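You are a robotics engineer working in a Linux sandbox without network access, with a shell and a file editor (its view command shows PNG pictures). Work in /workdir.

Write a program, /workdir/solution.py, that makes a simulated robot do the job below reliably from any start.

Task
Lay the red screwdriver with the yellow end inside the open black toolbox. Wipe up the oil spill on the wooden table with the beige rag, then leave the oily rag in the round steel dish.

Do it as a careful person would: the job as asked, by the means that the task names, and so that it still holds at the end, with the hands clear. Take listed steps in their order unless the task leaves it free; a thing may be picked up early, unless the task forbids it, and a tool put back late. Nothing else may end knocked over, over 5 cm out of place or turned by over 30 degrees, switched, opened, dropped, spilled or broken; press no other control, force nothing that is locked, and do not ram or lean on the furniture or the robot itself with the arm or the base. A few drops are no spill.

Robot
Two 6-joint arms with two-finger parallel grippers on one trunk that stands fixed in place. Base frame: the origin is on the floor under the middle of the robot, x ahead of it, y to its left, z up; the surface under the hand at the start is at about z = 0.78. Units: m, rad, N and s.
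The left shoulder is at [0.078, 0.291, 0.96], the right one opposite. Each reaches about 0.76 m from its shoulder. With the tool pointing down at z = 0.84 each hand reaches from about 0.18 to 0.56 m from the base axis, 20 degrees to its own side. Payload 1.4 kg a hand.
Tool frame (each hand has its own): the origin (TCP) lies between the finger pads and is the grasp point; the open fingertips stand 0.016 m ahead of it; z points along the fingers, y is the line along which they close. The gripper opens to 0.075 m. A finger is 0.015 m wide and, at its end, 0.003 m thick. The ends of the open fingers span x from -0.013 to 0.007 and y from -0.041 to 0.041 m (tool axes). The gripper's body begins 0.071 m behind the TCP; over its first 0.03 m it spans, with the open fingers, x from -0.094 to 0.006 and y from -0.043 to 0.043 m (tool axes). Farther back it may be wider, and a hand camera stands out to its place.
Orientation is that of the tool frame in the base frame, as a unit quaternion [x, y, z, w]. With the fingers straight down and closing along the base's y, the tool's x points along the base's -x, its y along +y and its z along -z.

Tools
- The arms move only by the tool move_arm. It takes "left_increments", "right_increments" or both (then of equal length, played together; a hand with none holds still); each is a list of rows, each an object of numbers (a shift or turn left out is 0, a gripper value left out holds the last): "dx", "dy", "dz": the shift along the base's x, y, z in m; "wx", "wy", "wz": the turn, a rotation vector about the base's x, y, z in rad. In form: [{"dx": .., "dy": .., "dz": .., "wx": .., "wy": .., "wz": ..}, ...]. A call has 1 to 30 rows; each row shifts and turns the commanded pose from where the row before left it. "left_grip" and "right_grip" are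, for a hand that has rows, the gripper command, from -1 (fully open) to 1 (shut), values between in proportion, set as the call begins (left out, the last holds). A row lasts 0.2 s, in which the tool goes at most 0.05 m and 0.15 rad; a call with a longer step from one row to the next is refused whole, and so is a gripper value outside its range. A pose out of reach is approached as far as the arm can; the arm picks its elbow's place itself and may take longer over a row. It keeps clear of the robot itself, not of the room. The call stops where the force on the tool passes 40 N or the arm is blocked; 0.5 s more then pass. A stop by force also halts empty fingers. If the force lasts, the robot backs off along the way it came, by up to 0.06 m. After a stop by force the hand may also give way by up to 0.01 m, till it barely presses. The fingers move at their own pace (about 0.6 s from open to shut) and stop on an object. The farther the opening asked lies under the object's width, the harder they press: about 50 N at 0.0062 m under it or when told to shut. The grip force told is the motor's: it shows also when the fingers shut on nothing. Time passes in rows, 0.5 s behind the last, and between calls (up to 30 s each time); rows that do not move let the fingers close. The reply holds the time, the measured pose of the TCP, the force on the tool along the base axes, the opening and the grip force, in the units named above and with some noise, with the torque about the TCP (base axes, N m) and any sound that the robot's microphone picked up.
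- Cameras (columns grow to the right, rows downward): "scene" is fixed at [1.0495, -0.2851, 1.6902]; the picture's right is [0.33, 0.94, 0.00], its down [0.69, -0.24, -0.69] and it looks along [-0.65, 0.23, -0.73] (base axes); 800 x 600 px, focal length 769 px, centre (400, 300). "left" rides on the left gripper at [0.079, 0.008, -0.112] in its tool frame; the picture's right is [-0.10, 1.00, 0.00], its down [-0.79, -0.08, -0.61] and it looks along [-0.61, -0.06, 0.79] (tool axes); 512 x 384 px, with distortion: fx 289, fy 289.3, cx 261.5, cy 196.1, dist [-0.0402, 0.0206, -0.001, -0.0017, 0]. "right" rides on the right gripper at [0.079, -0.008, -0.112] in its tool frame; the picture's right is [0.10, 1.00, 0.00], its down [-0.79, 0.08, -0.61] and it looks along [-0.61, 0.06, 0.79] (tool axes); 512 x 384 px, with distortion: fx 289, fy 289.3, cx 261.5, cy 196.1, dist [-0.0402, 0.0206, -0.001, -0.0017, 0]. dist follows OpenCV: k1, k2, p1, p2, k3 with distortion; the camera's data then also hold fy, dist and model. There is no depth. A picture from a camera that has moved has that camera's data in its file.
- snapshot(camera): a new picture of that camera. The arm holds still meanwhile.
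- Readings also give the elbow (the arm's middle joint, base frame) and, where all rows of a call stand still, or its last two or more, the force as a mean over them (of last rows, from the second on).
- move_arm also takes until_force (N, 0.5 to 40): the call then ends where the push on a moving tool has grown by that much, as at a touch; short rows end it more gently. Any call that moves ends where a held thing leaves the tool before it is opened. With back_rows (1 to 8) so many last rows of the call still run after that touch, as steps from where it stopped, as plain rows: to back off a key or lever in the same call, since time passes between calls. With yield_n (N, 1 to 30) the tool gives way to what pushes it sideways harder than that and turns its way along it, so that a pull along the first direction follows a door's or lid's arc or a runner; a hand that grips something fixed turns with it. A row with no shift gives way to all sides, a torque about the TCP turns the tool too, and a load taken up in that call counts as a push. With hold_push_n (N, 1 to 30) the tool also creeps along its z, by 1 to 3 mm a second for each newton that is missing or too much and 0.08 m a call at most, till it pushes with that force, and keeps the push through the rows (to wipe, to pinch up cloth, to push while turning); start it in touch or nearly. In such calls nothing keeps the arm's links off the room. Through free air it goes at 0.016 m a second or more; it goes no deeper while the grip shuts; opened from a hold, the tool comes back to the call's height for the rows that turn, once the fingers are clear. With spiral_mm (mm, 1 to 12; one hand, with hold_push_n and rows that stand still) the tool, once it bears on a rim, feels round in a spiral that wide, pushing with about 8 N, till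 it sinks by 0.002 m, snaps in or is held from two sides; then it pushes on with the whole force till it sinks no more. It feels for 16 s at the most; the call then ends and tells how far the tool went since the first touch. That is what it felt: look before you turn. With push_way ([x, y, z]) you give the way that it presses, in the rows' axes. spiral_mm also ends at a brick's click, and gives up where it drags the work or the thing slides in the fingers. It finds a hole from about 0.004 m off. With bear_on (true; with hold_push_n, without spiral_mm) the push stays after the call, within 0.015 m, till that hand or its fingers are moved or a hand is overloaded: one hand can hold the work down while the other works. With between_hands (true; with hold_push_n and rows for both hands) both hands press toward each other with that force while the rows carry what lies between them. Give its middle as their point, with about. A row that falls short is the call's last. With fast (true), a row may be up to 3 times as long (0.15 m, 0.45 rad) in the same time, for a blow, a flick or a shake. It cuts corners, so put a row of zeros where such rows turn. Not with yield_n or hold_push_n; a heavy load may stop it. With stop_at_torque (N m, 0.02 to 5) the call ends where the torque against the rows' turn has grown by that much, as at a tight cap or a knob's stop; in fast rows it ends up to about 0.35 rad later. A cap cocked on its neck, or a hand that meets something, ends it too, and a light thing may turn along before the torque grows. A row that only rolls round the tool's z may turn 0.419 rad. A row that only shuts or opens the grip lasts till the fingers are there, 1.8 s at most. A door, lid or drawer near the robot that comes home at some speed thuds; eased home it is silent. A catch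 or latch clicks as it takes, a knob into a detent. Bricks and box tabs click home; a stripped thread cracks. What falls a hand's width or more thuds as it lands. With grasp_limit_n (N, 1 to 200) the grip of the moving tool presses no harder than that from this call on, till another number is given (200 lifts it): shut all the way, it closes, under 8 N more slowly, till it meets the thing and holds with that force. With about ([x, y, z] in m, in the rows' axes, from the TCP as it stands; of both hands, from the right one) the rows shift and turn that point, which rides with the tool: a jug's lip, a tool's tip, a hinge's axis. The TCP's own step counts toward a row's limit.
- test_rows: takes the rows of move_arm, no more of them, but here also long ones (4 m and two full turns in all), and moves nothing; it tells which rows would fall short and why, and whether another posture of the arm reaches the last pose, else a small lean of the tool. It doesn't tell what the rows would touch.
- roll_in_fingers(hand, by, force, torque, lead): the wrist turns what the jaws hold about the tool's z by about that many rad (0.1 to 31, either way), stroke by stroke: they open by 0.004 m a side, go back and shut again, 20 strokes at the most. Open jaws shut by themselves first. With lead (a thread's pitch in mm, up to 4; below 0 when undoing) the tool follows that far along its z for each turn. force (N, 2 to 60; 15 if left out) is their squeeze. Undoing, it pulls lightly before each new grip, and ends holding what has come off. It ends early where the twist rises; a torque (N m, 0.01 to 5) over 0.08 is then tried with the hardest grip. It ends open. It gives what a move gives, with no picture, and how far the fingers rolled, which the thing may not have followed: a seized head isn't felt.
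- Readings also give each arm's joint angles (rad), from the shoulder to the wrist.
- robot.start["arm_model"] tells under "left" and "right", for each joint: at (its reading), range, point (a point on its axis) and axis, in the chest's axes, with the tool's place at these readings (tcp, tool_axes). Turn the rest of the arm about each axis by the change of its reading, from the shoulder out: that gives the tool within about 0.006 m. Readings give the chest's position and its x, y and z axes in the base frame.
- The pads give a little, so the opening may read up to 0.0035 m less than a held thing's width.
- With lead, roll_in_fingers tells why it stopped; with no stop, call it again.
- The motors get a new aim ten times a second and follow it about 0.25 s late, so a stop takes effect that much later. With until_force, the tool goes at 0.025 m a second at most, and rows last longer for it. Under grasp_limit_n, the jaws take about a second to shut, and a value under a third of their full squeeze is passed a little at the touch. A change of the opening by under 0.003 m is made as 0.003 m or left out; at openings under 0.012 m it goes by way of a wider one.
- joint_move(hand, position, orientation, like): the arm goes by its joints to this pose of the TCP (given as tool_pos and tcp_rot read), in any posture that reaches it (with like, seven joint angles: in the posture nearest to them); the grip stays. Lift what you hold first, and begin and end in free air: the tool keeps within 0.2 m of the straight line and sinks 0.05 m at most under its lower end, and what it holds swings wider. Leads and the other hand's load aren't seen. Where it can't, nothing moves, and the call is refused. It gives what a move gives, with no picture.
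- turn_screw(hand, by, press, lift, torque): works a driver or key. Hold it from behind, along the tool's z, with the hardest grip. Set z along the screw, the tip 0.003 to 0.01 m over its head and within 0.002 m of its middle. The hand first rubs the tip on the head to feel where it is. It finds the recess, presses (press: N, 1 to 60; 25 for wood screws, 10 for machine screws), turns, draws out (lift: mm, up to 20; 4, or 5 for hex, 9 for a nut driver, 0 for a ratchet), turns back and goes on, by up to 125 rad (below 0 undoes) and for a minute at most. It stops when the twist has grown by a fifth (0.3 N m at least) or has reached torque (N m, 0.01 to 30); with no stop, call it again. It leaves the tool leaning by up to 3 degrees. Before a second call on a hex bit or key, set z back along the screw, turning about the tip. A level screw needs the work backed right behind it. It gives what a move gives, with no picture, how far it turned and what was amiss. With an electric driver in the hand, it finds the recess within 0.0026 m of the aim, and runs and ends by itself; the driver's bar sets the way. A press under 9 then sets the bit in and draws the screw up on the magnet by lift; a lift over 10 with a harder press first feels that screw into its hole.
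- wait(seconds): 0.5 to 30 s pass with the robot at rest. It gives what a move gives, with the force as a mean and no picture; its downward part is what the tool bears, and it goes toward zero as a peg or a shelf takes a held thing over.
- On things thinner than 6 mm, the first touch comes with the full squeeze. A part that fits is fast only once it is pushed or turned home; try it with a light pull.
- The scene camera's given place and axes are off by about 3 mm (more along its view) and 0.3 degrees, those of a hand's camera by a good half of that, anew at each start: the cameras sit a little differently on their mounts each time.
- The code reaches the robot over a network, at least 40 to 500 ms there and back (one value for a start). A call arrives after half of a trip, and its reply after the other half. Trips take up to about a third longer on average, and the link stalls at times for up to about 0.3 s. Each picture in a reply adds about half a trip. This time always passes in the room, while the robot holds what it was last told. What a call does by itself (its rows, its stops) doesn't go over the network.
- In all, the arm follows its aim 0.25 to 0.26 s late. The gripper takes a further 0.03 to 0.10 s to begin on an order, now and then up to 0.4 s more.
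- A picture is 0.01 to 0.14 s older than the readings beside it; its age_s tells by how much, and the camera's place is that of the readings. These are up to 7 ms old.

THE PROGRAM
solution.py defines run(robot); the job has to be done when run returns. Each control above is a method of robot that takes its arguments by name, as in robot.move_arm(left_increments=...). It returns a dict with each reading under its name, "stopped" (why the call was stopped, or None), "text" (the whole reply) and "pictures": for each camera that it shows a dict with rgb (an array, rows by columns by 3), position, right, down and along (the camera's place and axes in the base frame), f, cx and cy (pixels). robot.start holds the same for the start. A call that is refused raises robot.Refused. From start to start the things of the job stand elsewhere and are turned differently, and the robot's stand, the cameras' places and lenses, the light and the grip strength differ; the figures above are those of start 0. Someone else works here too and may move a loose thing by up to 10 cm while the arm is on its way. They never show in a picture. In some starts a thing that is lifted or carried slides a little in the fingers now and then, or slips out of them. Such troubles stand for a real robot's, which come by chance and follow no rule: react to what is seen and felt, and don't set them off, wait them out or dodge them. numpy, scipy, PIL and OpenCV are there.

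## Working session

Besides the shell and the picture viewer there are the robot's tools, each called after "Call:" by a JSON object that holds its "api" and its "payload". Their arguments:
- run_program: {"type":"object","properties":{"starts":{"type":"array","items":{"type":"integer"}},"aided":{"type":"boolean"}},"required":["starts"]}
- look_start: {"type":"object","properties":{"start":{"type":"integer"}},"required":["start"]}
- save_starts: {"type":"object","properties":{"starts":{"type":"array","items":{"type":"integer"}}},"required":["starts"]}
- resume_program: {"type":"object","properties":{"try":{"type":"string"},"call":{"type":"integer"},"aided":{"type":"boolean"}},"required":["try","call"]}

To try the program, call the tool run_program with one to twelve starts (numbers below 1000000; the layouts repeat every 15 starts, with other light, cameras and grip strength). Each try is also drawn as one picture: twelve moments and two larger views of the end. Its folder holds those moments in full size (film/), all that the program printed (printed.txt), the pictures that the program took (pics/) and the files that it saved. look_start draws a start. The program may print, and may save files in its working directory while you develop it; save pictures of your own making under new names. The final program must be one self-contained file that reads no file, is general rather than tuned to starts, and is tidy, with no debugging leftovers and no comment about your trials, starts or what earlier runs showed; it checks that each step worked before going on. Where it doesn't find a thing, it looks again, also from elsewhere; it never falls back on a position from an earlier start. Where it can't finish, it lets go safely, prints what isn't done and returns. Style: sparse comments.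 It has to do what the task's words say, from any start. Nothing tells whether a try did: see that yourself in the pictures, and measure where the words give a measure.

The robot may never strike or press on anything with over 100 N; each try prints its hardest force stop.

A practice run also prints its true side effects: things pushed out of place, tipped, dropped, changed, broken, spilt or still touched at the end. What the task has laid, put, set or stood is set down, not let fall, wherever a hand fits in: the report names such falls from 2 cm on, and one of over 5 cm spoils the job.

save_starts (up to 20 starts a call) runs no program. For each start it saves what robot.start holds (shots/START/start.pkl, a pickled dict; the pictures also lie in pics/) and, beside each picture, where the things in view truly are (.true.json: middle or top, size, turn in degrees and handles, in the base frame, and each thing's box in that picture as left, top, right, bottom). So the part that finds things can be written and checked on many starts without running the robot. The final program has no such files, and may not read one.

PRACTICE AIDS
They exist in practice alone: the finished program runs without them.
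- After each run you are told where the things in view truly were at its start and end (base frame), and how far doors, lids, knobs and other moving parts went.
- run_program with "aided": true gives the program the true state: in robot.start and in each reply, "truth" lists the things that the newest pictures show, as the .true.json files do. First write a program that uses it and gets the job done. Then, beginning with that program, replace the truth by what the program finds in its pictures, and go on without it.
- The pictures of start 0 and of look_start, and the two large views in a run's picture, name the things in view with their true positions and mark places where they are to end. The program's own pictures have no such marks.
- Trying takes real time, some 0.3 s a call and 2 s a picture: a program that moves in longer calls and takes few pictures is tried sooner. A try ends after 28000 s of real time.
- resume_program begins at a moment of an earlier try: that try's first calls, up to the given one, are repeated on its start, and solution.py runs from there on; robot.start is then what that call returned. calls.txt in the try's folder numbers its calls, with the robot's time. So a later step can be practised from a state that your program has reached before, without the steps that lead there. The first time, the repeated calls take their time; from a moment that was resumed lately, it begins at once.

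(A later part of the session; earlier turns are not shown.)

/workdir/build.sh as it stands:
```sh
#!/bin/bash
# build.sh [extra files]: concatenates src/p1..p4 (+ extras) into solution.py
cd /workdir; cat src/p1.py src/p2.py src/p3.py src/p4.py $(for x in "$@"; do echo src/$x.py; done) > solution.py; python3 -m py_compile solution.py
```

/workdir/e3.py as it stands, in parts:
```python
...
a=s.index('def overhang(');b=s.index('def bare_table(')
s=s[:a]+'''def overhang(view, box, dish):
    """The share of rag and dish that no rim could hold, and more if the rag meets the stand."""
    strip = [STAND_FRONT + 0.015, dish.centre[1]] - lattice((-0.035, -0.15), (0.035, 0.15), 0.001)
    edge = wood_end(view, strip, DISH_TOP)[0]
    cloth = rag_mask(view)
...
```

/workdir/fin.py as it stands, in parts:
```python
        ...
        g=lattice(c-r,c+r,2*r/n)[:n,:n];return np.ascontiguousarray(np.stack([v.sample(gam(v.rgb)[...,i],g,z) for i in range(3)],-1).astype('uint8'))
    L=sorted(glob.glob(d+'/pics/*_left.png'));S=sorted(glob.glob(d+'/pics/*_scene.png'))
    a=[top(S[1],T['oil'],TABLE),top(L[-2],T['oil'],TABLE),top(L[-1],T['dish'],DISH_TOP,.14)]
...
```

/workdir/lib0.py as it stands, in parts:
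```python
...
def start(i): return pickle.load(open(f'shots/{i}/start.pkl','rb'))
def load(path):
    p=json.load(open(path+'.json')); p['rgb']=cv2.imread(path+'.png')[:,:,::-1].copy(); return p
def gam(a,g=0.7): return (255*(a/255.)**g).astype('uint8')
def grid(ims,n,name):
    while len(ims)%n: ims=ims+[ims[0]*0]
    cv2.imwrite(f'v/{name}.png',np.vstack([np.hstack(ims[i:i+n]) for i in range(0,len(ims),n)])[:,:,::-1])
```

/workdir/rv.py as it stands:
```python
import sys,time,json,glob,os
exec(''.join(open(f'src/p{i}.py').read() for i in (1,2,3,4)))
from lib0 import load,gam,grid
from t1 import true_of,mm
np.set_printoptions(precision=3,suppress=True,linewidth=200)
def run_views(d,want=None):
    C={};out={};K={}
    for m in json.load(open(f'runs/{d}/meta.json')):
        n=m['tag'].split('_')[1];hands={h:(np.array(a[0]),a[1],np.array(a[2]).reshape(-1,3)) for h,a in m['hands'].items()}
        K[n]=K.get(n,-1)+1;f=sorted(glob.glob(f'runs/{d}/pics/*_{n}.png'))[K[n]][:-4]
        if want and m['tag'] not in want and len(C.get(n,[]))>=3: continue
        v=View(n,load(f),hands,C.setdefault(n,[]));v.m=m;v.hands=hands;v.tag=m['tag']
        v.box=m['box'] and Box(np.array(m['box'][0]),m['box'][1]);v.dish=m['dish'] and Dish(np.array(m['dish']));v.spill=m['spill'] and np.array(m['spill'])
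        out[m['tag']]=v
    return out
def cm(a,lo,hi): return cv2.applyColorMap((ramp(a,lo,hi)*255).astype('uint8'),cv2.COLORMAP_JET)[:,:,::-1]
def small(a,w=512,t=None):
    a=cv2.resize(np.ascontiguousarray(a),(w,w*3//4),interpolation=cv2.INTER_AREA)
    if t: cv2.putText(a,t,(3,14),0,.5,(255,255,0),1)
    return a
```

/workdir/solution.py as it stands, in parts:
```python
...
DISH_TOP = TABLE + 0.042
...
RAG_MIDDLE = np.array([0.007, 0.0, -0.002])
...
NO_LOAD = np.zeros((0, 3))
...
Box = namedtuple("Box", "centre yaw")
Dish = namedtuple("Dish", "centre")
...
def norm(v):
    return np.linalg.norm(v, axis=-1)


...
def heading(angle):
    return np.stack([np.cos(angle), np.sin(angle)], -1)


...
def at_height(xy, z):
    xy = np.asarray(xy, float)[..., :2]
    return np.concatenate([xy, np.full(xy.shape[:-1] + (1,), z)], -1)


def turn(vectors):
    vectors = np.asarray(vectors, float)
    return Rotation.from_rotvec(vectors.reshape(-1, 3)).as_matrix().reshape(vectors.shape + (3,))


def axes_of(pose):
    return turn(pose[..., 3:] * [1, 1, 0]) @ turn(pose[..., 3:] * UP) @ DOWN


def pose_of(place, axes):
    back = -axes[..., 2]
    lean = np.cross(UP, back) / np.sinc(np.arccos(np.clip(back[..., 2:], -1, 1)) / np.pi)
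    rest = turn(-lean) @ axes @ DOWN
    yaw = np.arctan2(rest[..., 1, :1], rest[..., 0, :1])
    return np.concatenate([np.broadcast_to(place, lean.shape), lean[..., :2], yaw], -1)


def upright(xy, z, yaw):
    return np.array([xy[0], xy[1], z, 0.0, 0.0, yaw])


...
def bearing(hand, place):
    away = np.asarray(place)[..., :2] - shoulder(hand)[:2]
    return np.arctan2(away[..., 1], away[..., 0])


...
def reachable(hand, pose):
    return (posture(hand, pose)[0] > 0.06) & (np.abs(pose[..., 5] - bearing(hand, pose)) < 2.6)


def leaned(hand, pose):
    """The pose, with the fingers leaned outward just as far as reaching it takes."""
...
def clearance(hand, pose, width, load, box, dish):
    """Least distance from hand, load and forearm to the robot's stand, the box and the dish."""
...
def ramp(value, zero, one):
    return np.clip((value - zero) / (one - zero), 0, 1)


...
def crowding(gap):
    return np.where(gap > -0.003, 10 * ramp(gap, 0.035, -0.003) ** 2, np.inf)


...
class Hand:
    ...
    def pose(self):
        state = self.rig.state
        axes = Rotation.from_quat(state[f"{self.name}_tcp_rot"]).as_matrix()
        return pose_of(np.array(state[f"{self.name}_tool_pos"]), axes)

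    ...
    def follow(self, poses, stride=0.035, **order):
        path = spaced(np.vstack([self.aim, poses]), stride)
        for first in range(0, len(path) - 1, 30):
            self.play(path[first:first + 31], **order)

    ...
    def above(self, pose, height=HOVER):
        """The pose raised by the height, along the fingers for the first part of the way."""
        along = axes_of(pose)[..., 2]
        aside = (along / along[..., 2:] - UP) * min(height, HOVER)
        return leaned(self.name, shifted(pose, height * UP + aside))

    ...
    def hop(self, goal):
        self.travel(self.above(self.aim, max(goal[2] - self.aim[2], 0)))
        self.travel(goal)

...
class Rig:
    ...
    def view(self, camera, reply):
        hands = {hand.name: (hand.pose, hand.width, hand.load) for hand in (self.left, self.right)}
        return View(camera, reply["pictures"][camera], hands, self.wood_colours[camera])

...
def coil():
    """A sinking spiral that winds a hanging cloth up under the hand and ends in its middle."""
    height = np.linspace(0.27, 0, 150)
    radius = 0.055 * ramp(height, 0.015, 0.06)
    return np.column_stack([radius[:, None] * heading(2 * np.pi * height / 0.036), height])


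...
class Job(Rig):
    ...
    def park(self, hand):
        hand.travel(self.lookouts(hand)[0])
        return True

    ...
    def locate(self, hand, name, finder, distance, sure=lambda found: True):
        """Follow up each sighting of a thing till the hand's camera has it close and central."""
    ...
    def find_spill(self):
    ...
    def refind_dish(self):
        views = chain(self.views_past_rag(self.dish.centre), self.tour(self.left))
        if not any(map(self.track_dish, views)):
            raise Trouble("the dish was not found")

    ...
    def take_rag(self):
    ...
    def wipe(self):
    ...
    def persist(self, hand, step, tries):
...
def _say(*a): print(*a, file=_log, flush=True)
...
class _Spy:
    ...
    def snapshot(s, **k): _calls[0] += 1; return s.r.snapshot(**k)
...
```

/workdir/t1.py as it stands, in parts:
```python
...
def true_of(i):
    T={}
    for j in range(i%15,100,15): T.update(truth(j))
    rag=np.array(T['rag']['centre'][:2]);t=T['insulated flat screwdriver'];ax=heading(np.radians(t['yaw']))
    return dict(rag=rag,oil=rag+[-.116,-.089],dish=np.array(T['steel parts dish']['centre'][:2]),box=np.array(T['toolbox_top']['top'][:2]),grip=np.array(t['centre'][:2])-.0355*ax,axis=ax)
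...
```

```bash
cd /workdir && cp final_v1.py solution.py; cat > z4.py <<'E'
from rv import *
import re
R={}
for d in sys.argv[1:]:
    s=int(re.search(r'start(\d+)',d).group(1))
    for r in json.load(open(d+'/res.json')):
        if 'rag' not in r: continue
        c=np.array(r['steel parts dish']['centre'][:2]) if 'steel parts dish' in r else true_of(s)['dish']
        g=r['rag'];C=np.array(g['corners'])[:,:2]-c;O=np.array(g['own_corners']);ro=norm(O[:,:2]-c)
        R.setdefault(r['name'],[]).append(s)
        R[r['name']][-1]=f"{s} mid {np.round((np.array(g['centre'][:2])-c)*1000)} z {g['centre'][2]} top {g['top_z']} ext {np.round(norm(C)*1000)} cz {np.array(g['corners'])[:,2]} own r {np.round(ro*1000)} z {O[:,2]} disherr {np.round((r['dish']-c)*1000)}"
for k in sorted(R):
    if k.endswith('top') and k!='now-top': continue
    print(k);print('\n'.join(R[k]))
E
python z4.py runs/026_*; grep -h "^twist\|no room" runs/026_*/log.txt
```

```text
cone
105 mid [  8. -14.] z 0.816 top 0.859 ext [ 70.  67. 110.  60.] cz [0.817 0.816 0.792 0.806] own r [ 24.  52.   2. 100.] z [0.796 0.795 0.833 0.781] disherr [-8.  7.]
121 mid [16. -2.] z 0.813 top 0.853 ext [ 62. 119.  88.  69.] cz [0.804 0.781 0.827 0.818] own r [ 47.  59.  12. 119.] z [0.795 0.795 0.824 0.781] disherr [6. 1.]
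137 mid [10. -3.] z 0.813 top 0.847 ext [63. 90. 91. 56.] cz [0.811 0.813 0.821 0.811] own r [25. 60.  7. 90.] z [0.795 0.796 0.814 0.804] disherr [-1. -2.]
186 mid [12. -7.] z 0.812 top 0.854 ext [ 63. 112. 112.  65.] cz [0.802 0.781 0.801 0.802] own r [ 21.  48.  10. 112.] z [0.796 0.795 0.823 0.781] disherr [-2. -2.]
202 mid [-2.  4.] z 0.815 top 0.855 ext [62. 81. 81. 66.] cz [0.799 0.821 0.833 0.821] own r [50. 50. 16. 19.] z [0.795 0.795 0.839 0.795] disherr [3. 2.]
218 mid [ 14. -11.] z 0.817 top 0.864 ext [63. 97. 60. 63.] cz [0.804 0.841 0.807 0.807] own r [32. 54.  8. 64.] z [0.795 0.795 0.829 0.806] disherr [-3. 18.]
266 mid [ 16. -10.] z 0.815 top 0.862 ext [ 61. 106.  70.  63.] cz [0.799 0.781 0.827 0.815] own r [  9.  42.   9. 106.] z [0.795 0.795 0.826 0.781] disherr [-5.  7.]
314 mid [15. -1.] z 0.814 top 0.85 ext [67. 84. 73. 81.] cz [0.815 0.816 0.834 0.82 ] own r [35. 80. 14. 32.] z [0.795 0.814 0.823 0.797] disherr [1. 1.]
now
105 mid [ -1. -17.] z 0.812 top 0.848 ext [ 71. 105.  88.  54.] cz [0.824 0.782 0.828 0.804] own r [ 38.  78.   9. 105.] z [0.805 0.825 0.827 0.782] disherr [-8.  7.]
121 mid [10. -6.] z 0.815 top 0.86 ext [ 70. 114.  69.  67.] cz [0.826 0.781 0.823 0.821] own r [ 30.  61.   9. 114.] z [0.795 0.795 0.827 0.781] disherr [6. 1.]
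137 mid [ 4. -3.] z 0.811 top 0.847 ext [68. 63. 69. 62.] cz [0.823 0.802 0.821 0.808] own r [50. 62.  5. 63.] z [0.795 0.796 0.814 0.802] disherr [-1. -2.]
186 mid [ 7. -7.] z 0.811 top 0.855 ext [63. 86. 76. 63.] cz [0.803 0.84  0.833 0.807] own r [ 6. 56.  9. 68.] z [0.795 0.795 0.821 0.82 ] disherr [-2. -2.]
202 mid [3. 7.] z 0.813 top 0.856 ext [59. 67. 64. 71.] cz [0.803 0.811 0.803 0.825] own r [14. 62. 14. 20.] z [0.795 0.799 0.837 0.794] disherr [3. 2.]
218 mid [  8. -10.] z 0.814 top 0.855 ext [68. 96. 56. 64.] cz [0.818 0.838 0.806 0.806] own r [23. 55.  9. 68.] z [0.795 0.795 0.826 0.818] disherr [-3. 18.]
266 mid [ 14. -14.] z 0.813 top 0.858 ext [ 53. 107.  92.  62.] cz [0.804 0.781 0.827 0.804] own r [ 24.  59.  10. 107.] z [0.795 0.795 0.825 0.781] disherr [-5.  7.]
314 mid [ 6. -3.] z 0.812 top 0.848 ext [62. 88. 58. 83.] cz [0.817 0.834 0.805 0.816] own r [26. 80. 12. 63.] z [0.795 0.81  0.825 0.803] disherr [1. 1.]
now-top
105 mid [-45. -26.] z 1.046 top 1.12 ext [123. 112.  62.  35.] cz [0.999 1.005 1.024 1.021] own r [ 45. 118.  57. 102.] z [0.931 1.017 1.092 0.996] disherr [-8.  7.]
121 mid [-35.  -4.] z 1.041 top 1.111 ext [121.  90.  38. 110.] cz [0.995 0.999 1.021 0.995] own r [  9. 110.  48.  81.] z [0.926 0.995 1.082 0.985] disherr [6. 1.]
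137 mid [-44.  -6.] z 1.031 top 1.108 ext [94. 52. 20. 99.] cz [0.965 0.974 0.987 1.013] own r [56. 95. 54. 57.] z [0.928 0.992 1.073 0.965] disherr [-1. -2.]
186 mid [-38. -13.] z 1.05 top 1.119 ext [121. 115.  61.  60.] cz [1.032 1.005 1.015 1.025] own r [ 58.  94.  48. 115.] z [0.929 1.022 1.084 1.005] disherr [-2. -2.]
202 mid [-55.  -1.] z 1.034 top 1.105 ext [125. 110.  17.  98.] cz [0.931 1.049 1.052 0.96 ] own r [75. 98. 54. 76.] z [0.899 0.96  1.094 0.978] disherr [3. 2.]
218 mid [-43. -21.] z 1.06 top 1.13 ext [107. 106.  75.  47.] cz [1.061 1.001 1.018 1.031] own r [ 74.  82.  57. 106.] z [0.953 1.031 1.096 1.001] disherr [-3. 18.]
266 mid [-35. -21.] z 1.05 top 1.12 ext [107.  94.  64.  80.] cz [1.028 1.005 1.006 1.01 ] own r [65. 80. 52. 90.] z [0.934 1.01  1.085 0.991] disherr [-5.  7.]
314 mid [-35.  -4.] z 1.031 top 1.104 ext [ 96.  68.  46. 120.] cz [0.959 0.972 1.026 1.027] own r [ 21. 118.  47.  38.] z [0.905 1.022 1.084 0.951] disherr [1. 1.]
pretwist
105 mid [ 9. 15.] z 0.824 top 0.875 ext [ 66.  71. 112. 114.] cz [0.809 0.825 0.781 0.807] own r [ 31.  77.  13. 112.] z [0.797 0.819 0.858 0.781] disherr [-8.  7.]
121 mid [9. 9.] z 0.823 top 0.876 ext [ 56.  80.  75. 124.] cz [0.806 0.832 0.84  0.789] own r [ 36.  65.   5. 122.] z [0.795 0.807 0.848 0.783] disherr [6. 1.]
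137 mid [4. 1.] z 0.822 top 0.872 ext [60. 84. 67. 73.] cz [0.802 0.814 0.812 0.832] own r [30. 81.  3. 61.] z [0.795 0.807 0.84  0.795] disherr [-1. -2.]
186 mid [1. 9.] z 0.824 top 0.872 ext [ 81.  78. 107. 112.] cz [0.823 0.824 0.788 0.801] own r [ 24.  81.   2. 107.] z [0.795 0.817 0.845 0.788] disherr [-2. -2.]
202 mid [ 7. -5.] z 0.827 top 0.88 ext [63. 76. 85. 79.] cz [0.812 0.831 0.815 0.826] own r [16. 59.  4. 52.] z [0.795 0.797 0.869 0.796] disherr [3. 2.]
218 mid [ 6. 36.] z 0.828 top 0.884 ext [ 58.  37. 153. 124.] cz [0.82  0.808 0.789 0.79 ] own r [ 22.  52.  23. 153.] z [0.795 0.815 0.856 0.789] disherr [-3. 18.]
266 mid [ 5. 23.] z 0.824 top 0.877 ext [ 58.  46. 120.  93.] cz [0.804 0.801 0.781 0.829] own r [ 27.  48.  14. 120.] z [0.795 0.795 0.852 0.781] disherr [-5.  7.]
314 mid [ 4. 10.] z 0.822 top 0.863 ext [64. 81. 66. 81.] cz [0.807 0.825 0.817 0.827] own r [26. 80.  8. 24.] z [0.795 0.82  0.847 0.801] disherr [1. 1.]
slow
105 mid [  2. -17.] z 0.812 top 0.848 ext [ 69. 112. 113.  53.] cz [0.817 0.781 0.794 0.808] own r [ 50.  51.   4. 112.] z [0.804 0.795 0.827 0.781] disherr [-8.  7.]
121 mid [10. -3.] z 0.813 top 0.853 ext [ 64. 118.  79.  74.] cz [0.808 0.781 0.827 0.829] own r [ 34.  58.   9. 118.] z [0.795 0.797 0.825 0.781] disherr [6. 1.]
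137 mid [ 6. -3.] z 0.811 top 0.848 ext [64. 60. 73. 61.] cz [0.806 0.796 0.833 0.797] own r [40. 47.  6. 60.] z [0.795 0.796 0.814 0.796] disherr [-1. -2.]
186 mid [ 6. -7.] z 0.811 top 0.854 ext [63. 79. 72. 63.] cz [0.81  0.837 0.828 0.802] own r [26. 54.  9. 66.] z [0.795 0.795 0.821 0.814] disherr [-2. -2.]
202 mid [0. 5.] z 0.813 top 0.855 ext [64. 71. 62. 71.] cz [0.805 0.825 0.803 0.829] own r [34. 53. 14. 38.] z [0.795 0.795 0.84  0.795] disherr [3. 2.]
218 mid [ 10. -14.] z 0.814 top 0.856 ext [ 89. 103.  61.  65.] cz [0.824 0.832 0.798 0.809] own r [ 9. 55.  7. 89.] z [0.795 0.795 0.823 0.824] disherr [-3. 18.]
266 mid [ 14. -13.] z 0.813 top 0.857 ext [ 61. 114.  89.  64.] cz [0.806 0.781 0.829 0.812] own r [ 32.  58.   8. 114.] z [0.795 0.797 0.825 0.781] disherr [-5.  7.]
314 mid [ 5. -3.] z 0.812 top 0.848 ext [63. 85. 62. 82.] cz [0.81  0.835 0.798 0.818] own r [31. 80.  8. 40.] z [0.795 0.811 0.823 0.806] disherr [1. 1.]
small
105 mid [  6. -16.] z 0.813 top 0.853 ext [ 70.  74. 117.  57.] cz [0.82  0.831 0.801 0.808] own r [ 44.  55.   4. 110.] z [0.797 0.795 0.829 0.781] disherr [-8.  7.]
121 mid [12. -5.] z 0.814 top 0.855 ext [ 68. 121.  69.  62.] cz [0.824 0.784 0.817 0.802] own r [ 25.  62.   8. 121.] z [0.795 0.802 0.826 0.784] disherr [6. 1.]
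137 mid [ 5. -3.] z 0.812 top 0.847 ext [68. 59. 72. 64.] cz [0.826 0.823 0.825 0.803] own r [17. 49.  5. 60.] z [0.795 0.795 0.815 0.797] disherr [-1. -2.]
186 mid [ 9. -7.] z 0.812 top 0.85 ext [ 77. 106. 113.  62.] cz [0.826 0.784 0.799 0.802] own r [ 36.  58.   7. 106.] z [0.795 0.795 0.82  0.784] disherr [-2. -2.]
202 mid [-6.  4.] z 0.815 top 0.857 ext [76. 79. 66. 74.] cz [0.834 0.824 0.81  0.831] own r [38. 60. 15. 26.] z [0.795 0.796 0.839 0.795] disherr [3. 2.]
218 mid [ 13. -12.] z 0.816 top 0.861 ext [56. 99. 68. 64.] cz [0.806 0.835 0.827 0.804] own r [43. 56.  7. 64.] z [0.795 0.795 0.826 0.806] disherr [-3. 18.]
266 mid [ 15. -12.] z 0.814 top 0.856 ext [ 60. 111.  88.  65.] cz [0.806 0.781 0.829 0.812] own r [ 30.  59.   7. 111.] z [0.795 0.795 0.824 0.781] disherr [-5.  7.]
314 mid [14. -2.] z 0.813 top 0.846 ext [66. 89. 85. 68.] cz [0.811 0.814 0.834 0.816] own r [36. 53. 13. 36.] z [0.795 0.795 0.825 0.801] disherr [1. 1.]
twist
105 mid [-21. -13.] z 0.813 top 0.846 ext [ 75. 117.  48.  75.] cz [0.829 0.806 0.808 0.824] own r [ 42.  77.  18. 113.] z [0.797 0.823 0.827 0.781] disherr [-8.  7.]
121 mid [6. 1.] z 0.813 top 0.855 ext [ 64. 111.  64.  81.] cz [0.808 0.801 0.811 0.83 ] own r [ 43.  66.  16. 107.] z [0.795 0.809 0.822 0.785] disherr [6. 1.]
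137 mid [7. 1.] z 0.812 top 0.85 ext [63. 53. 66. 88.] cz [0.807 0.8   0.812 0.822] own r [30. 84.  6. 46.] z [0.795 0.816 0.812 0.795] disherr [-1. -2.]
186 mid [ 6. -9.] z 0.813 top 0.844 ext [ 94. 102. 100.  62.] cz [0.786 0.785 0.828 0.803] own r [ 30. 100.  10.  94.] z [0.795 0.828 0.819 0.786] disherr [-2. -2.]
202 mid [-5.  7.] z 0.816 top 0.86 ext [80. 86. 59. 74.] cz [0.823 0.826 0.824 0.83 ] own r [13. 64. 18. 38.] z [0.794 0.803 0.838 0.795] disherr [3. 2.]
218 mid [-14. -21.] z 0.814 top 0.852 ext [ 65. 143. 121.  59.] cz [0.816 0.781 0.798 0.827] own r [ 29.  54.  24. 143.] z [0.795 0.807 0.825 0.781] disherr [-3. 18.]
266 mid [-12. -16.] z 0.812 top 0.849 ext [110.  93.  68.  51.] cz [0.781 0.818 0.83  0.799] own r [ 28.  65.  16. 110.] z [0.795 0.818 0.822 0.781] disherr [-5.  7.]
314 mid [ 6. -4.] z 0.812 top 0.851 ext [ 63.  71.  70. 100.] cz [0.816 0.825 0.824 0.832] own r [ 30. 100.   9.  60.] z [0.795 0.832 0.82  0.797] disherr [1. 1.]
wide
105 mid [  2. -13.] z 0.813 top 0.852 ext [64. 98. 56. 62.] cz [0.83  0.825 0.809 0.8  ] own r [ 2. 55.  4. 57.] z [0.797 0.795 0.829 0.798] disherr [-8.  7.]
121 mid [ 9. -3.] z 0.814 top 0.856 ext [ 81.  61. 117.  61.] cz [0.835 0.807 0.796 0.798] own r [ 60.  64.  10. 117.] z [0.795 0.81  0.826 0.782] disherr [6. 1.]
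137 mid [ 6. -2.] z 0.811 top 0.847 ext [66. 58. 73. 61.] cz [0.813 0.806 0.83  0.802] own r [43. 60.  5. 57.] z [0.795 0.797 0.814 0.799] disherr [-1. -2.]
186 mid [ 9. -7.] z 0.811 top 0.85 ext [ 64. 112.  90.  62.] cz [0.804 0.781 0.825 0.802] own r [ 35.  57.  10. 112.] z [0.802 0.795 0.822 0.781] disherr [-2. -2.]
202 mid [4. 7.] z 0.812 top 0.853 ext [71. 65. 62. 63.] cz [0.823 0.812 0.811 0.833] own r [21. 31. 17. 36.] z [0.795 0.797 0.838 0.795] disherr [3. 2.]
218 mid [  9. -10.] z 0.814 top 0.856 ext [65. 96. 59. 64.] cz [0.807 0.83  0.8   0.804] own r [51. 50.  9. 65.] z [0.795 0.795 0.825 0.807] disherr [-3. 18.]
266 mid [ 14. -14.] z 0.814 top 0.86 ext [ 59. 115.  88.  59.] cz [0.807 0.781 0.828 0.806] own r [ 11.  38.   8. 115.] z [0.795 0.795 0.825 0.781] disherr [-5.  7.]
314 mid [ 6. -1.] z 0.812 top 0.846 ext [59. 77. 64. 85.] cz [0.795 0.828 0.804 0.827] own r [34. 85. 11. 59.] z [0.802 0.82  0.823 0.795] disherr [1. 1.]
twist 40
twist 40
twist 40
twist 40
twist 40
twist 40
twist 40
twist 40
```

```bash
cd /workdir && for d in runs/026_*; do echo $d; awk '/== take_rag/{f=1} /== wipe/{f=0} f' $d/log.txt | grep -v truth | tail -6 | cut -c1-190 | sed -n '1p;3,5p'; done; cat > z5.py <<'E'
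from rv import *
import re
ims=[]
for d in sys.argv[2:]:
    s=int(re.search(r'start(\d+)',d).group(1));res=json.load(open(d+'/res.json'))
    L=sorted(glob.glob(d+'/pics/*_left.png'))[-len(res):];S=sorted(glob.glob(d+'/pics/*_scene.png'))[-len(res):]
    for nm in sys.argv[1].split(','):
        nm,c=nm.split(':');i=[r['name'] for r in res].index(nm)
        ims.append(small(gam(cv2.imread((L if c=='l' else S)[i])[...,::-1]),320,f'{s} {nm}'))
grid(ims,4,'a')
E
python z5.py now-top:l,now:l runs/026_*
```

```text
runs/026_start105
      find_rag 018_left -> Patch([0.602 0.145] 254.9 False) (0.0s)
21 t33.8 l n14 to [ 0.594  0.152  0.792 -0.091 -0.328 -0.271] err [ 1.  1. 11.] F [-7.7, 2.9, 1.0] w 0.0749 gap 0.074  
22 t36.8 l n4 to [ 0.594  0.152  0.792 -0.091 -0.328 -0.271] err [ 5. -0. 10.] F [-2.6, 0.8, 1.1] w 0.0065 gap 0.074  
23 t38.3 l n4 to [ 0.572  0.158  0.857 -0.091 -0.328 -0.271] err [ 2.  1. -6.] F [7.2, -2.2, 0.3] w 0.0065 gap 0.074  
runs/026_start121
      find_rag 021_left -> Patch([0.627 0.285] 317.4 False) (0.0s)
24 t29.4 l n14 to [ 0.624  0.29   0.792 -0.006 -0.34  -0.018] err [ 2. -1. 17.] F [-10.7, 0.2, 4.0] w 0.0751 gap 0.056  
25 t32.4 l n4 to [ 0.624  0.29   0.792 -0.006 -0.34  -0.018] err [ 7. -0. 18.] F [5.1, -0.8, 5.2] w 0.007 gap 0.056  
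26 t33.8 l n4 to [ 0.601  0.291  0.857 -0.006 -0.34  -0.018] err [-0.  2. -6.] F [11.6, -1.3, 0.8] w 0.0068 gap 0.056  
runs/026_start137
      find_rag 021_left -> Patch([0.622 0.241] 306.4 False) (0.0s)
24 t41.5 l n14 to [ 0.614  0.241  0.792 -0.036 -0.338 -0.107] err [ 2. -1. 12.] F [-9.2, 1.7, 1.8] w 0.0749 gap 0.074  
25 t44.8 l n4 to [ 0.614  0.241  0.792 -0.036 -0.338 -0.107] err [ 7. -1. 14.] F [-1.0, 0.4, 3.3] w 0.0067 gap 0.074  
26 t46.6 l n4 to [ 0.591  0.243  0.857 -0.036 -0.338 -0.107] err [-0. -1. -8.] F [-3.6, -0.4, -0.5] w 0.0065 gap 0.074  
runs/026_start186
      find_rag 022_left -> Patch([0.61 0.14] 279.2 False) (0.0s)
25 t30.9 l n14 to [ 0.603  0.142  0.792 -0.106 -0.365 -0.283] err [ 1. -0. 11.] F [-8.5, 2.4, 1.3] w 0.075 gap 0.069  
26 t33.7 l n4 to [ 0.603  0.142  0.792 -0.106 -0.365 -0.283] err [ 8. -4. 15.] F [-1.3, 0.5, 2.2] w 0.0069 gap 0.069  
27 t35.1 l n4 to [ 0.578  0.149  0.857 -0.106 -0.365 -0.283] err [ 2. -2. -5.] F [8.9, -2.6, 0.1] w 0.0069 gap 0.069  
runs/026_start202
      find_rag 020_left -> Patch([0.58  0.295] 303.6 False) (0.0s)
23 t35.4 l n14 to [ 0.577  0.3    0.792  0.    -0.18   0.   ] err [-0.  1. 12.] F [-7.1, 0.0, 1.9] w 0.0749 gap 0.092  
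24 t38.3 l n4 to [ 0.577  0.3    0.792  0.    -0.18   0.   ] err [ 4.  2. 14.] F [1.1, 0.3, 5.2] w 0.0072 gap 0.092  
25 t39.8 l n4 to [ 0.565  0.3    0.857  0.    -0.18   0.   ] err [ -3.   3. -10.] F [6.0, -0.6, -1.7] w 0.0072 gap 0.092  
runs/026_start218
      find_rag 022_left -> Patch([0.588 0.202] 266.6 False) (0.0s)
25 t33.1 l n14 to [ 0.585  0.201  0.792 -0.048 -0.255 -0.186] err [-1.  0. 10.] F [-14.4, 2.3, 2.0] w 0.075 gap 0.083  
26 t39.3 l n4 to [ 0.585  0.201  0.792 -0.048 -0.255 -0.186] err [ 3.  0. 11.] F [-2.8, 0.6, 2.1] w 0.0074 gap 0.083  
27 t40.8 l n4 to [ 0.568  0.204  0.857 -0.048 -0.255 -0.186] err [-1.  1. -9.] F [3.1, -1.8, -2.6] w 0.0072 gap 0.083  
runs/026_start266
      find_rag 018_left -> Patch([0.601 0.198] 267.4 False) (0.0s)
21 t37.8 l n14 to [ 0.595  0.201  0.792 -0.047 -0.256 -0.183] err [-1. -2. 11.] F [-11.8, 2.8, 2.0] w 0.075 gap 0.083  
22 t41.1 l n4 to [ 0.595  0.201  0.792 -0.047 -0.256 -0.183] err [ 3. -3. 14.] F [-2.7, 0.9, 1.4] w 0.0066 gap 0.083  
23 t42.9 l n4 to [ 0.578  0.204  0.857 -0.047 -0.256 -0.183] err [ -3.  -1. -10.] F [6.2, -1.9, -1.0] w 0.0066 gap 0.083  
runs/026_start314
      find_rag 018_left -> Patch([0.664 0.245] 295.9 False) (0.0s)
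21 t33.9 l n15 to [ 0.651  0.251  0.792 -0.038 -0.458 -0.083] err [ 5. -1. 14.] F [-4.3, 0.3, 3.0] w 0.075 gap 0.059  
22 t36.9 l n4 to [ 0.651  0.251  0.792 -0.038 -0.458 -0.083] err [ 9. -3. 15.] F [6.3, -0.4, 4.0] w 0.0065 gap 0.059  
23 t38.5 l n4 to [ 0.619  0.253  0.857 -0.038 -0.458 -0.083] err [ 1. -2. -7.] F [9.9, -0.7, 0.2] w 0.0065 gap 0.059  
```

View /workdir/v/a.png

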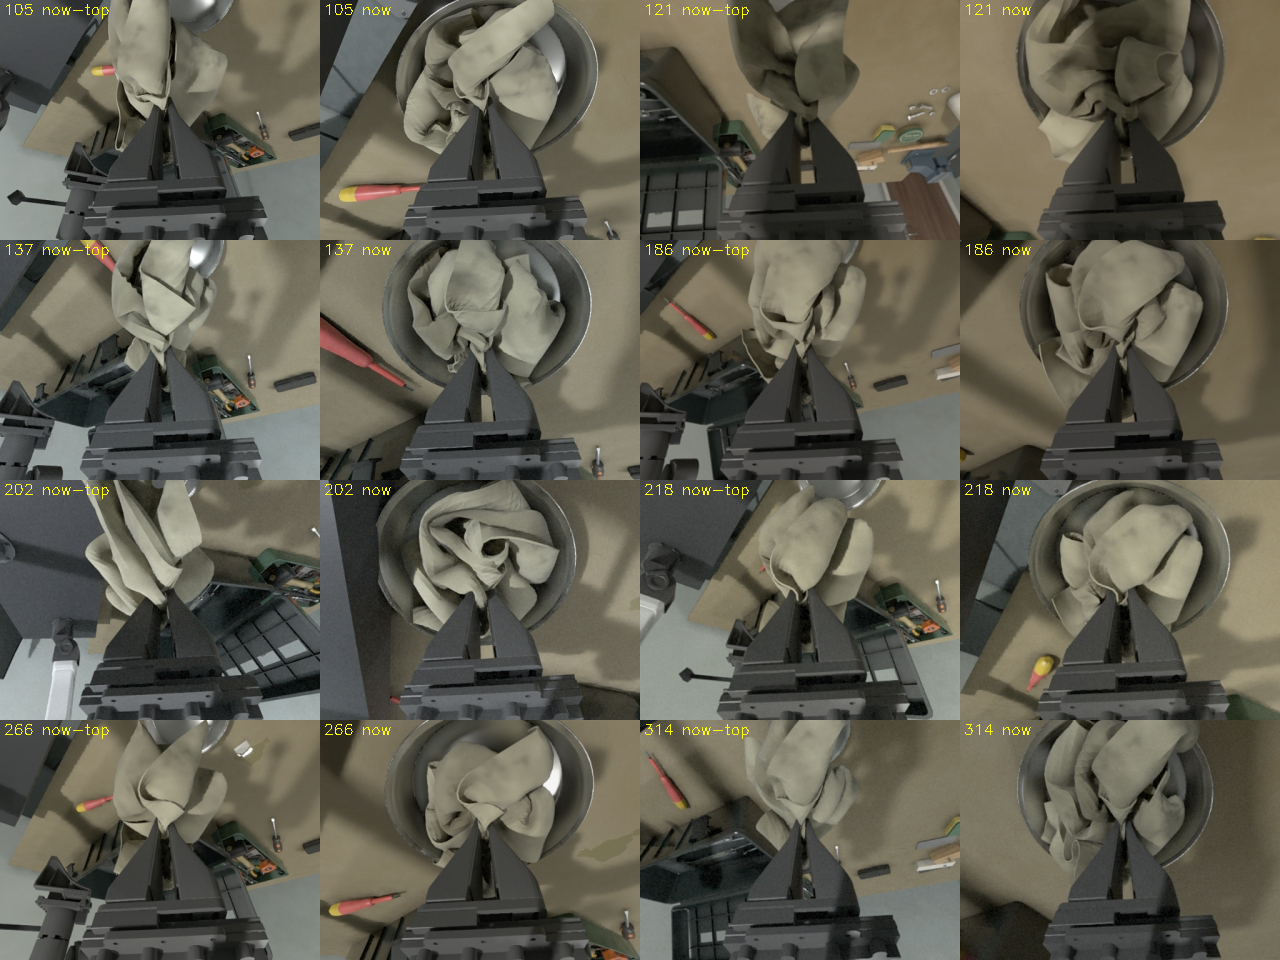

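```bash
cd /workdir
cat > src/xt.py <<'E'


def _way(target, yaw, tilt, off, scale, h0):
    s = coil(); h = s[:, 2]; s[:, :2] *= scale
    x = at_height(-heading(yaw), 0); y = at_height(heading(yaw + np.pi / 2), 0)
    t = min(tilt, .15) + (tilt - min(tilt, .15)) * ramp(h, 0.005, h0)
    axes = turn(t[:, None] * y) @ axes_of(upright(target, 0, yaw))
    assert tilt == 0 or axes[0][2, 0] > 0
    return pose_of(target + s + (0.003 + off * ramp(h, 0, .05))[:, None] * x, axes)
_VAR = {'now0': (0, 0, 1, .06), 'off': (0, .04, 1, .06), 'tilt4': (.45, 0, 1, .06), 'tilt8': (.8, 0, 1, .09), 'tilt6o': (.6, .025, 1, .07), 'tilt8s': (.8, 0, .6, .09)}
def _best(hand, target, v):
    out = []
    for sw in np.linspace(-2.4, 2.4, 17):
        way = _way(target, bearing('left', target) + sw, *v); way[:, 5] = np.unwrap(way[:, 5]); l = leaned('left', way)
        low = slice(50, None)
        c = abs(sw) * .3 + 30 * norm(l - way)[low].mean() + crowding(hand.gap(l, .007, NO_LOAD).min()) + 100 * (~reachable('left', l)).mean()
        out.append((float(c), sw, l))
    return min(out, key=lambda a: a[0])
def _exp(robot):
    job = Job(robot); hand = job.left
    job.persist(job.right, job.survey, 3); job.park(job.right)
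    job.dish = job.locate(hand, "dish", find_dish, 0.27)
    job.spill = job.find_spill(); job.oil = job.spill.points[norm(job.spill.points - job.spill.centre) < .02]
    job.take_rag(); job.wipe(); job.refind_dish()
    names = list(_VAR); np.random.default_rng(int(robot.start['left_tool_pos'][0] * 1e5)).shuffle(names)
    res = []
    def note(name):
        for cam in ('left', 'scene'):
            r = robot.snapshot(camera=cam); job.view(cam, r)
        T = {t['name']: t for t in r['truth'] if t['name'] in ('rag', 'steel parts dish')}
        res.append(dict(name=name, pose=hand.pose.tolist(), dish=job.dish.centre.tolist(), **T)); _json.dump(res, open('res.json', 'w'))
    for name in names:
        c, sw, way = _best(hand, at_height(job.dish.centre, DISH_TOP), _VAR[name])
        _say('variant', name, c, sw)
        if not np.isfinite(c): continue
        try:
            hand.hop(way[0]); note(name + '-top')
            hand.follow(way, 0.03); note(name)
        except Trouble as t:
            _say('variant', name, t)
        hand.follow(hand.above(hand.aim, .1), .03)
_run = _exp
E
cat > z6.py <<'E'
from rv import *
exec(open('src/xt.py').read())
class H:
    def gap(s,p,w,l): return clearance('left',p,w,l,Box(T['box'],0),Dish(T['dish']))
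for i in range(15):
    T=true_of(i);print(i,T['dish'],*[f"{k} {c:.1f}/{sw:.1f}" for k in ('now0','tilt4','tilt8') for c,sw,_ in [_best(H(),at_height(T['dish'],DISH_TOP),_VAR[k])]])
E
python z6.py
```

```text
0 [0.274 0.105] now0 0.2/0.0 tilt4 1.5/1.5 tilt8 1.5/1.8
1 [0.368 0.306] now0 0.3/0.0 tilt4 1.5/1.5 tilt8 1.5/1.8
2 [0.326 0.124] now0 0.5/0.6 tilt4 1.5/1.8 tilt8 1.5/1.8
3 [0.282 0.18 ] now0 0.2/0.0 tilt4 1.4/1.5 tilt8 1.5/1.8
4 [0.341 0.198] now0 0.3/0.0 tilt4 1.5/1.5 tilt8 1.5/1.8
5 [0.349 0.19 ] now0 0.4/0.3 tilt4 1.5/1.5 tilt8 1.5/1.8
6 [0.305 0.172] now0 0.2/0.0 tilt4 1.5/1.5 tilt8 1.5/1.8
7 [0.234 0.189] now0 1.8/-0.9 tilt4 4.5/0.6 tilt8 13.0/2.1
8 [0.263 0.077] now0 0.3/0.0 tilt4 1.5/1.5 tilt8 1.5/1.8
9 [0.391 0.253] now0 0.3/0.0 tilt4 1.5/1.8 tilt8 1.5/1.8
10 [0.328 0.171] now0 0.3/0.0 tilt4 1.5/1.5 tilt8 1.5/1.8
11 [0.32  0.071] now0 0.6/0.9 tilt4 1.5/1.8 tilt8 1.5/1.8
12 [0.234 0.235] now0 2.1/-0.9 tilt4 4.3/0.0 tilt8 18.5/0.0
13 [0.422 0.244] now0 0.6/0.0 tilt4 1.5/-1.8 tilt8 1.5/1.8
14 [0.373 0.199] now0 0.3/0.0 tilt4 1.5/1.8 tilt8 1.5/1.8
```

```bash
cd /workdir && ./build.sh dbg xt && echo ok
```

```text
ok
```

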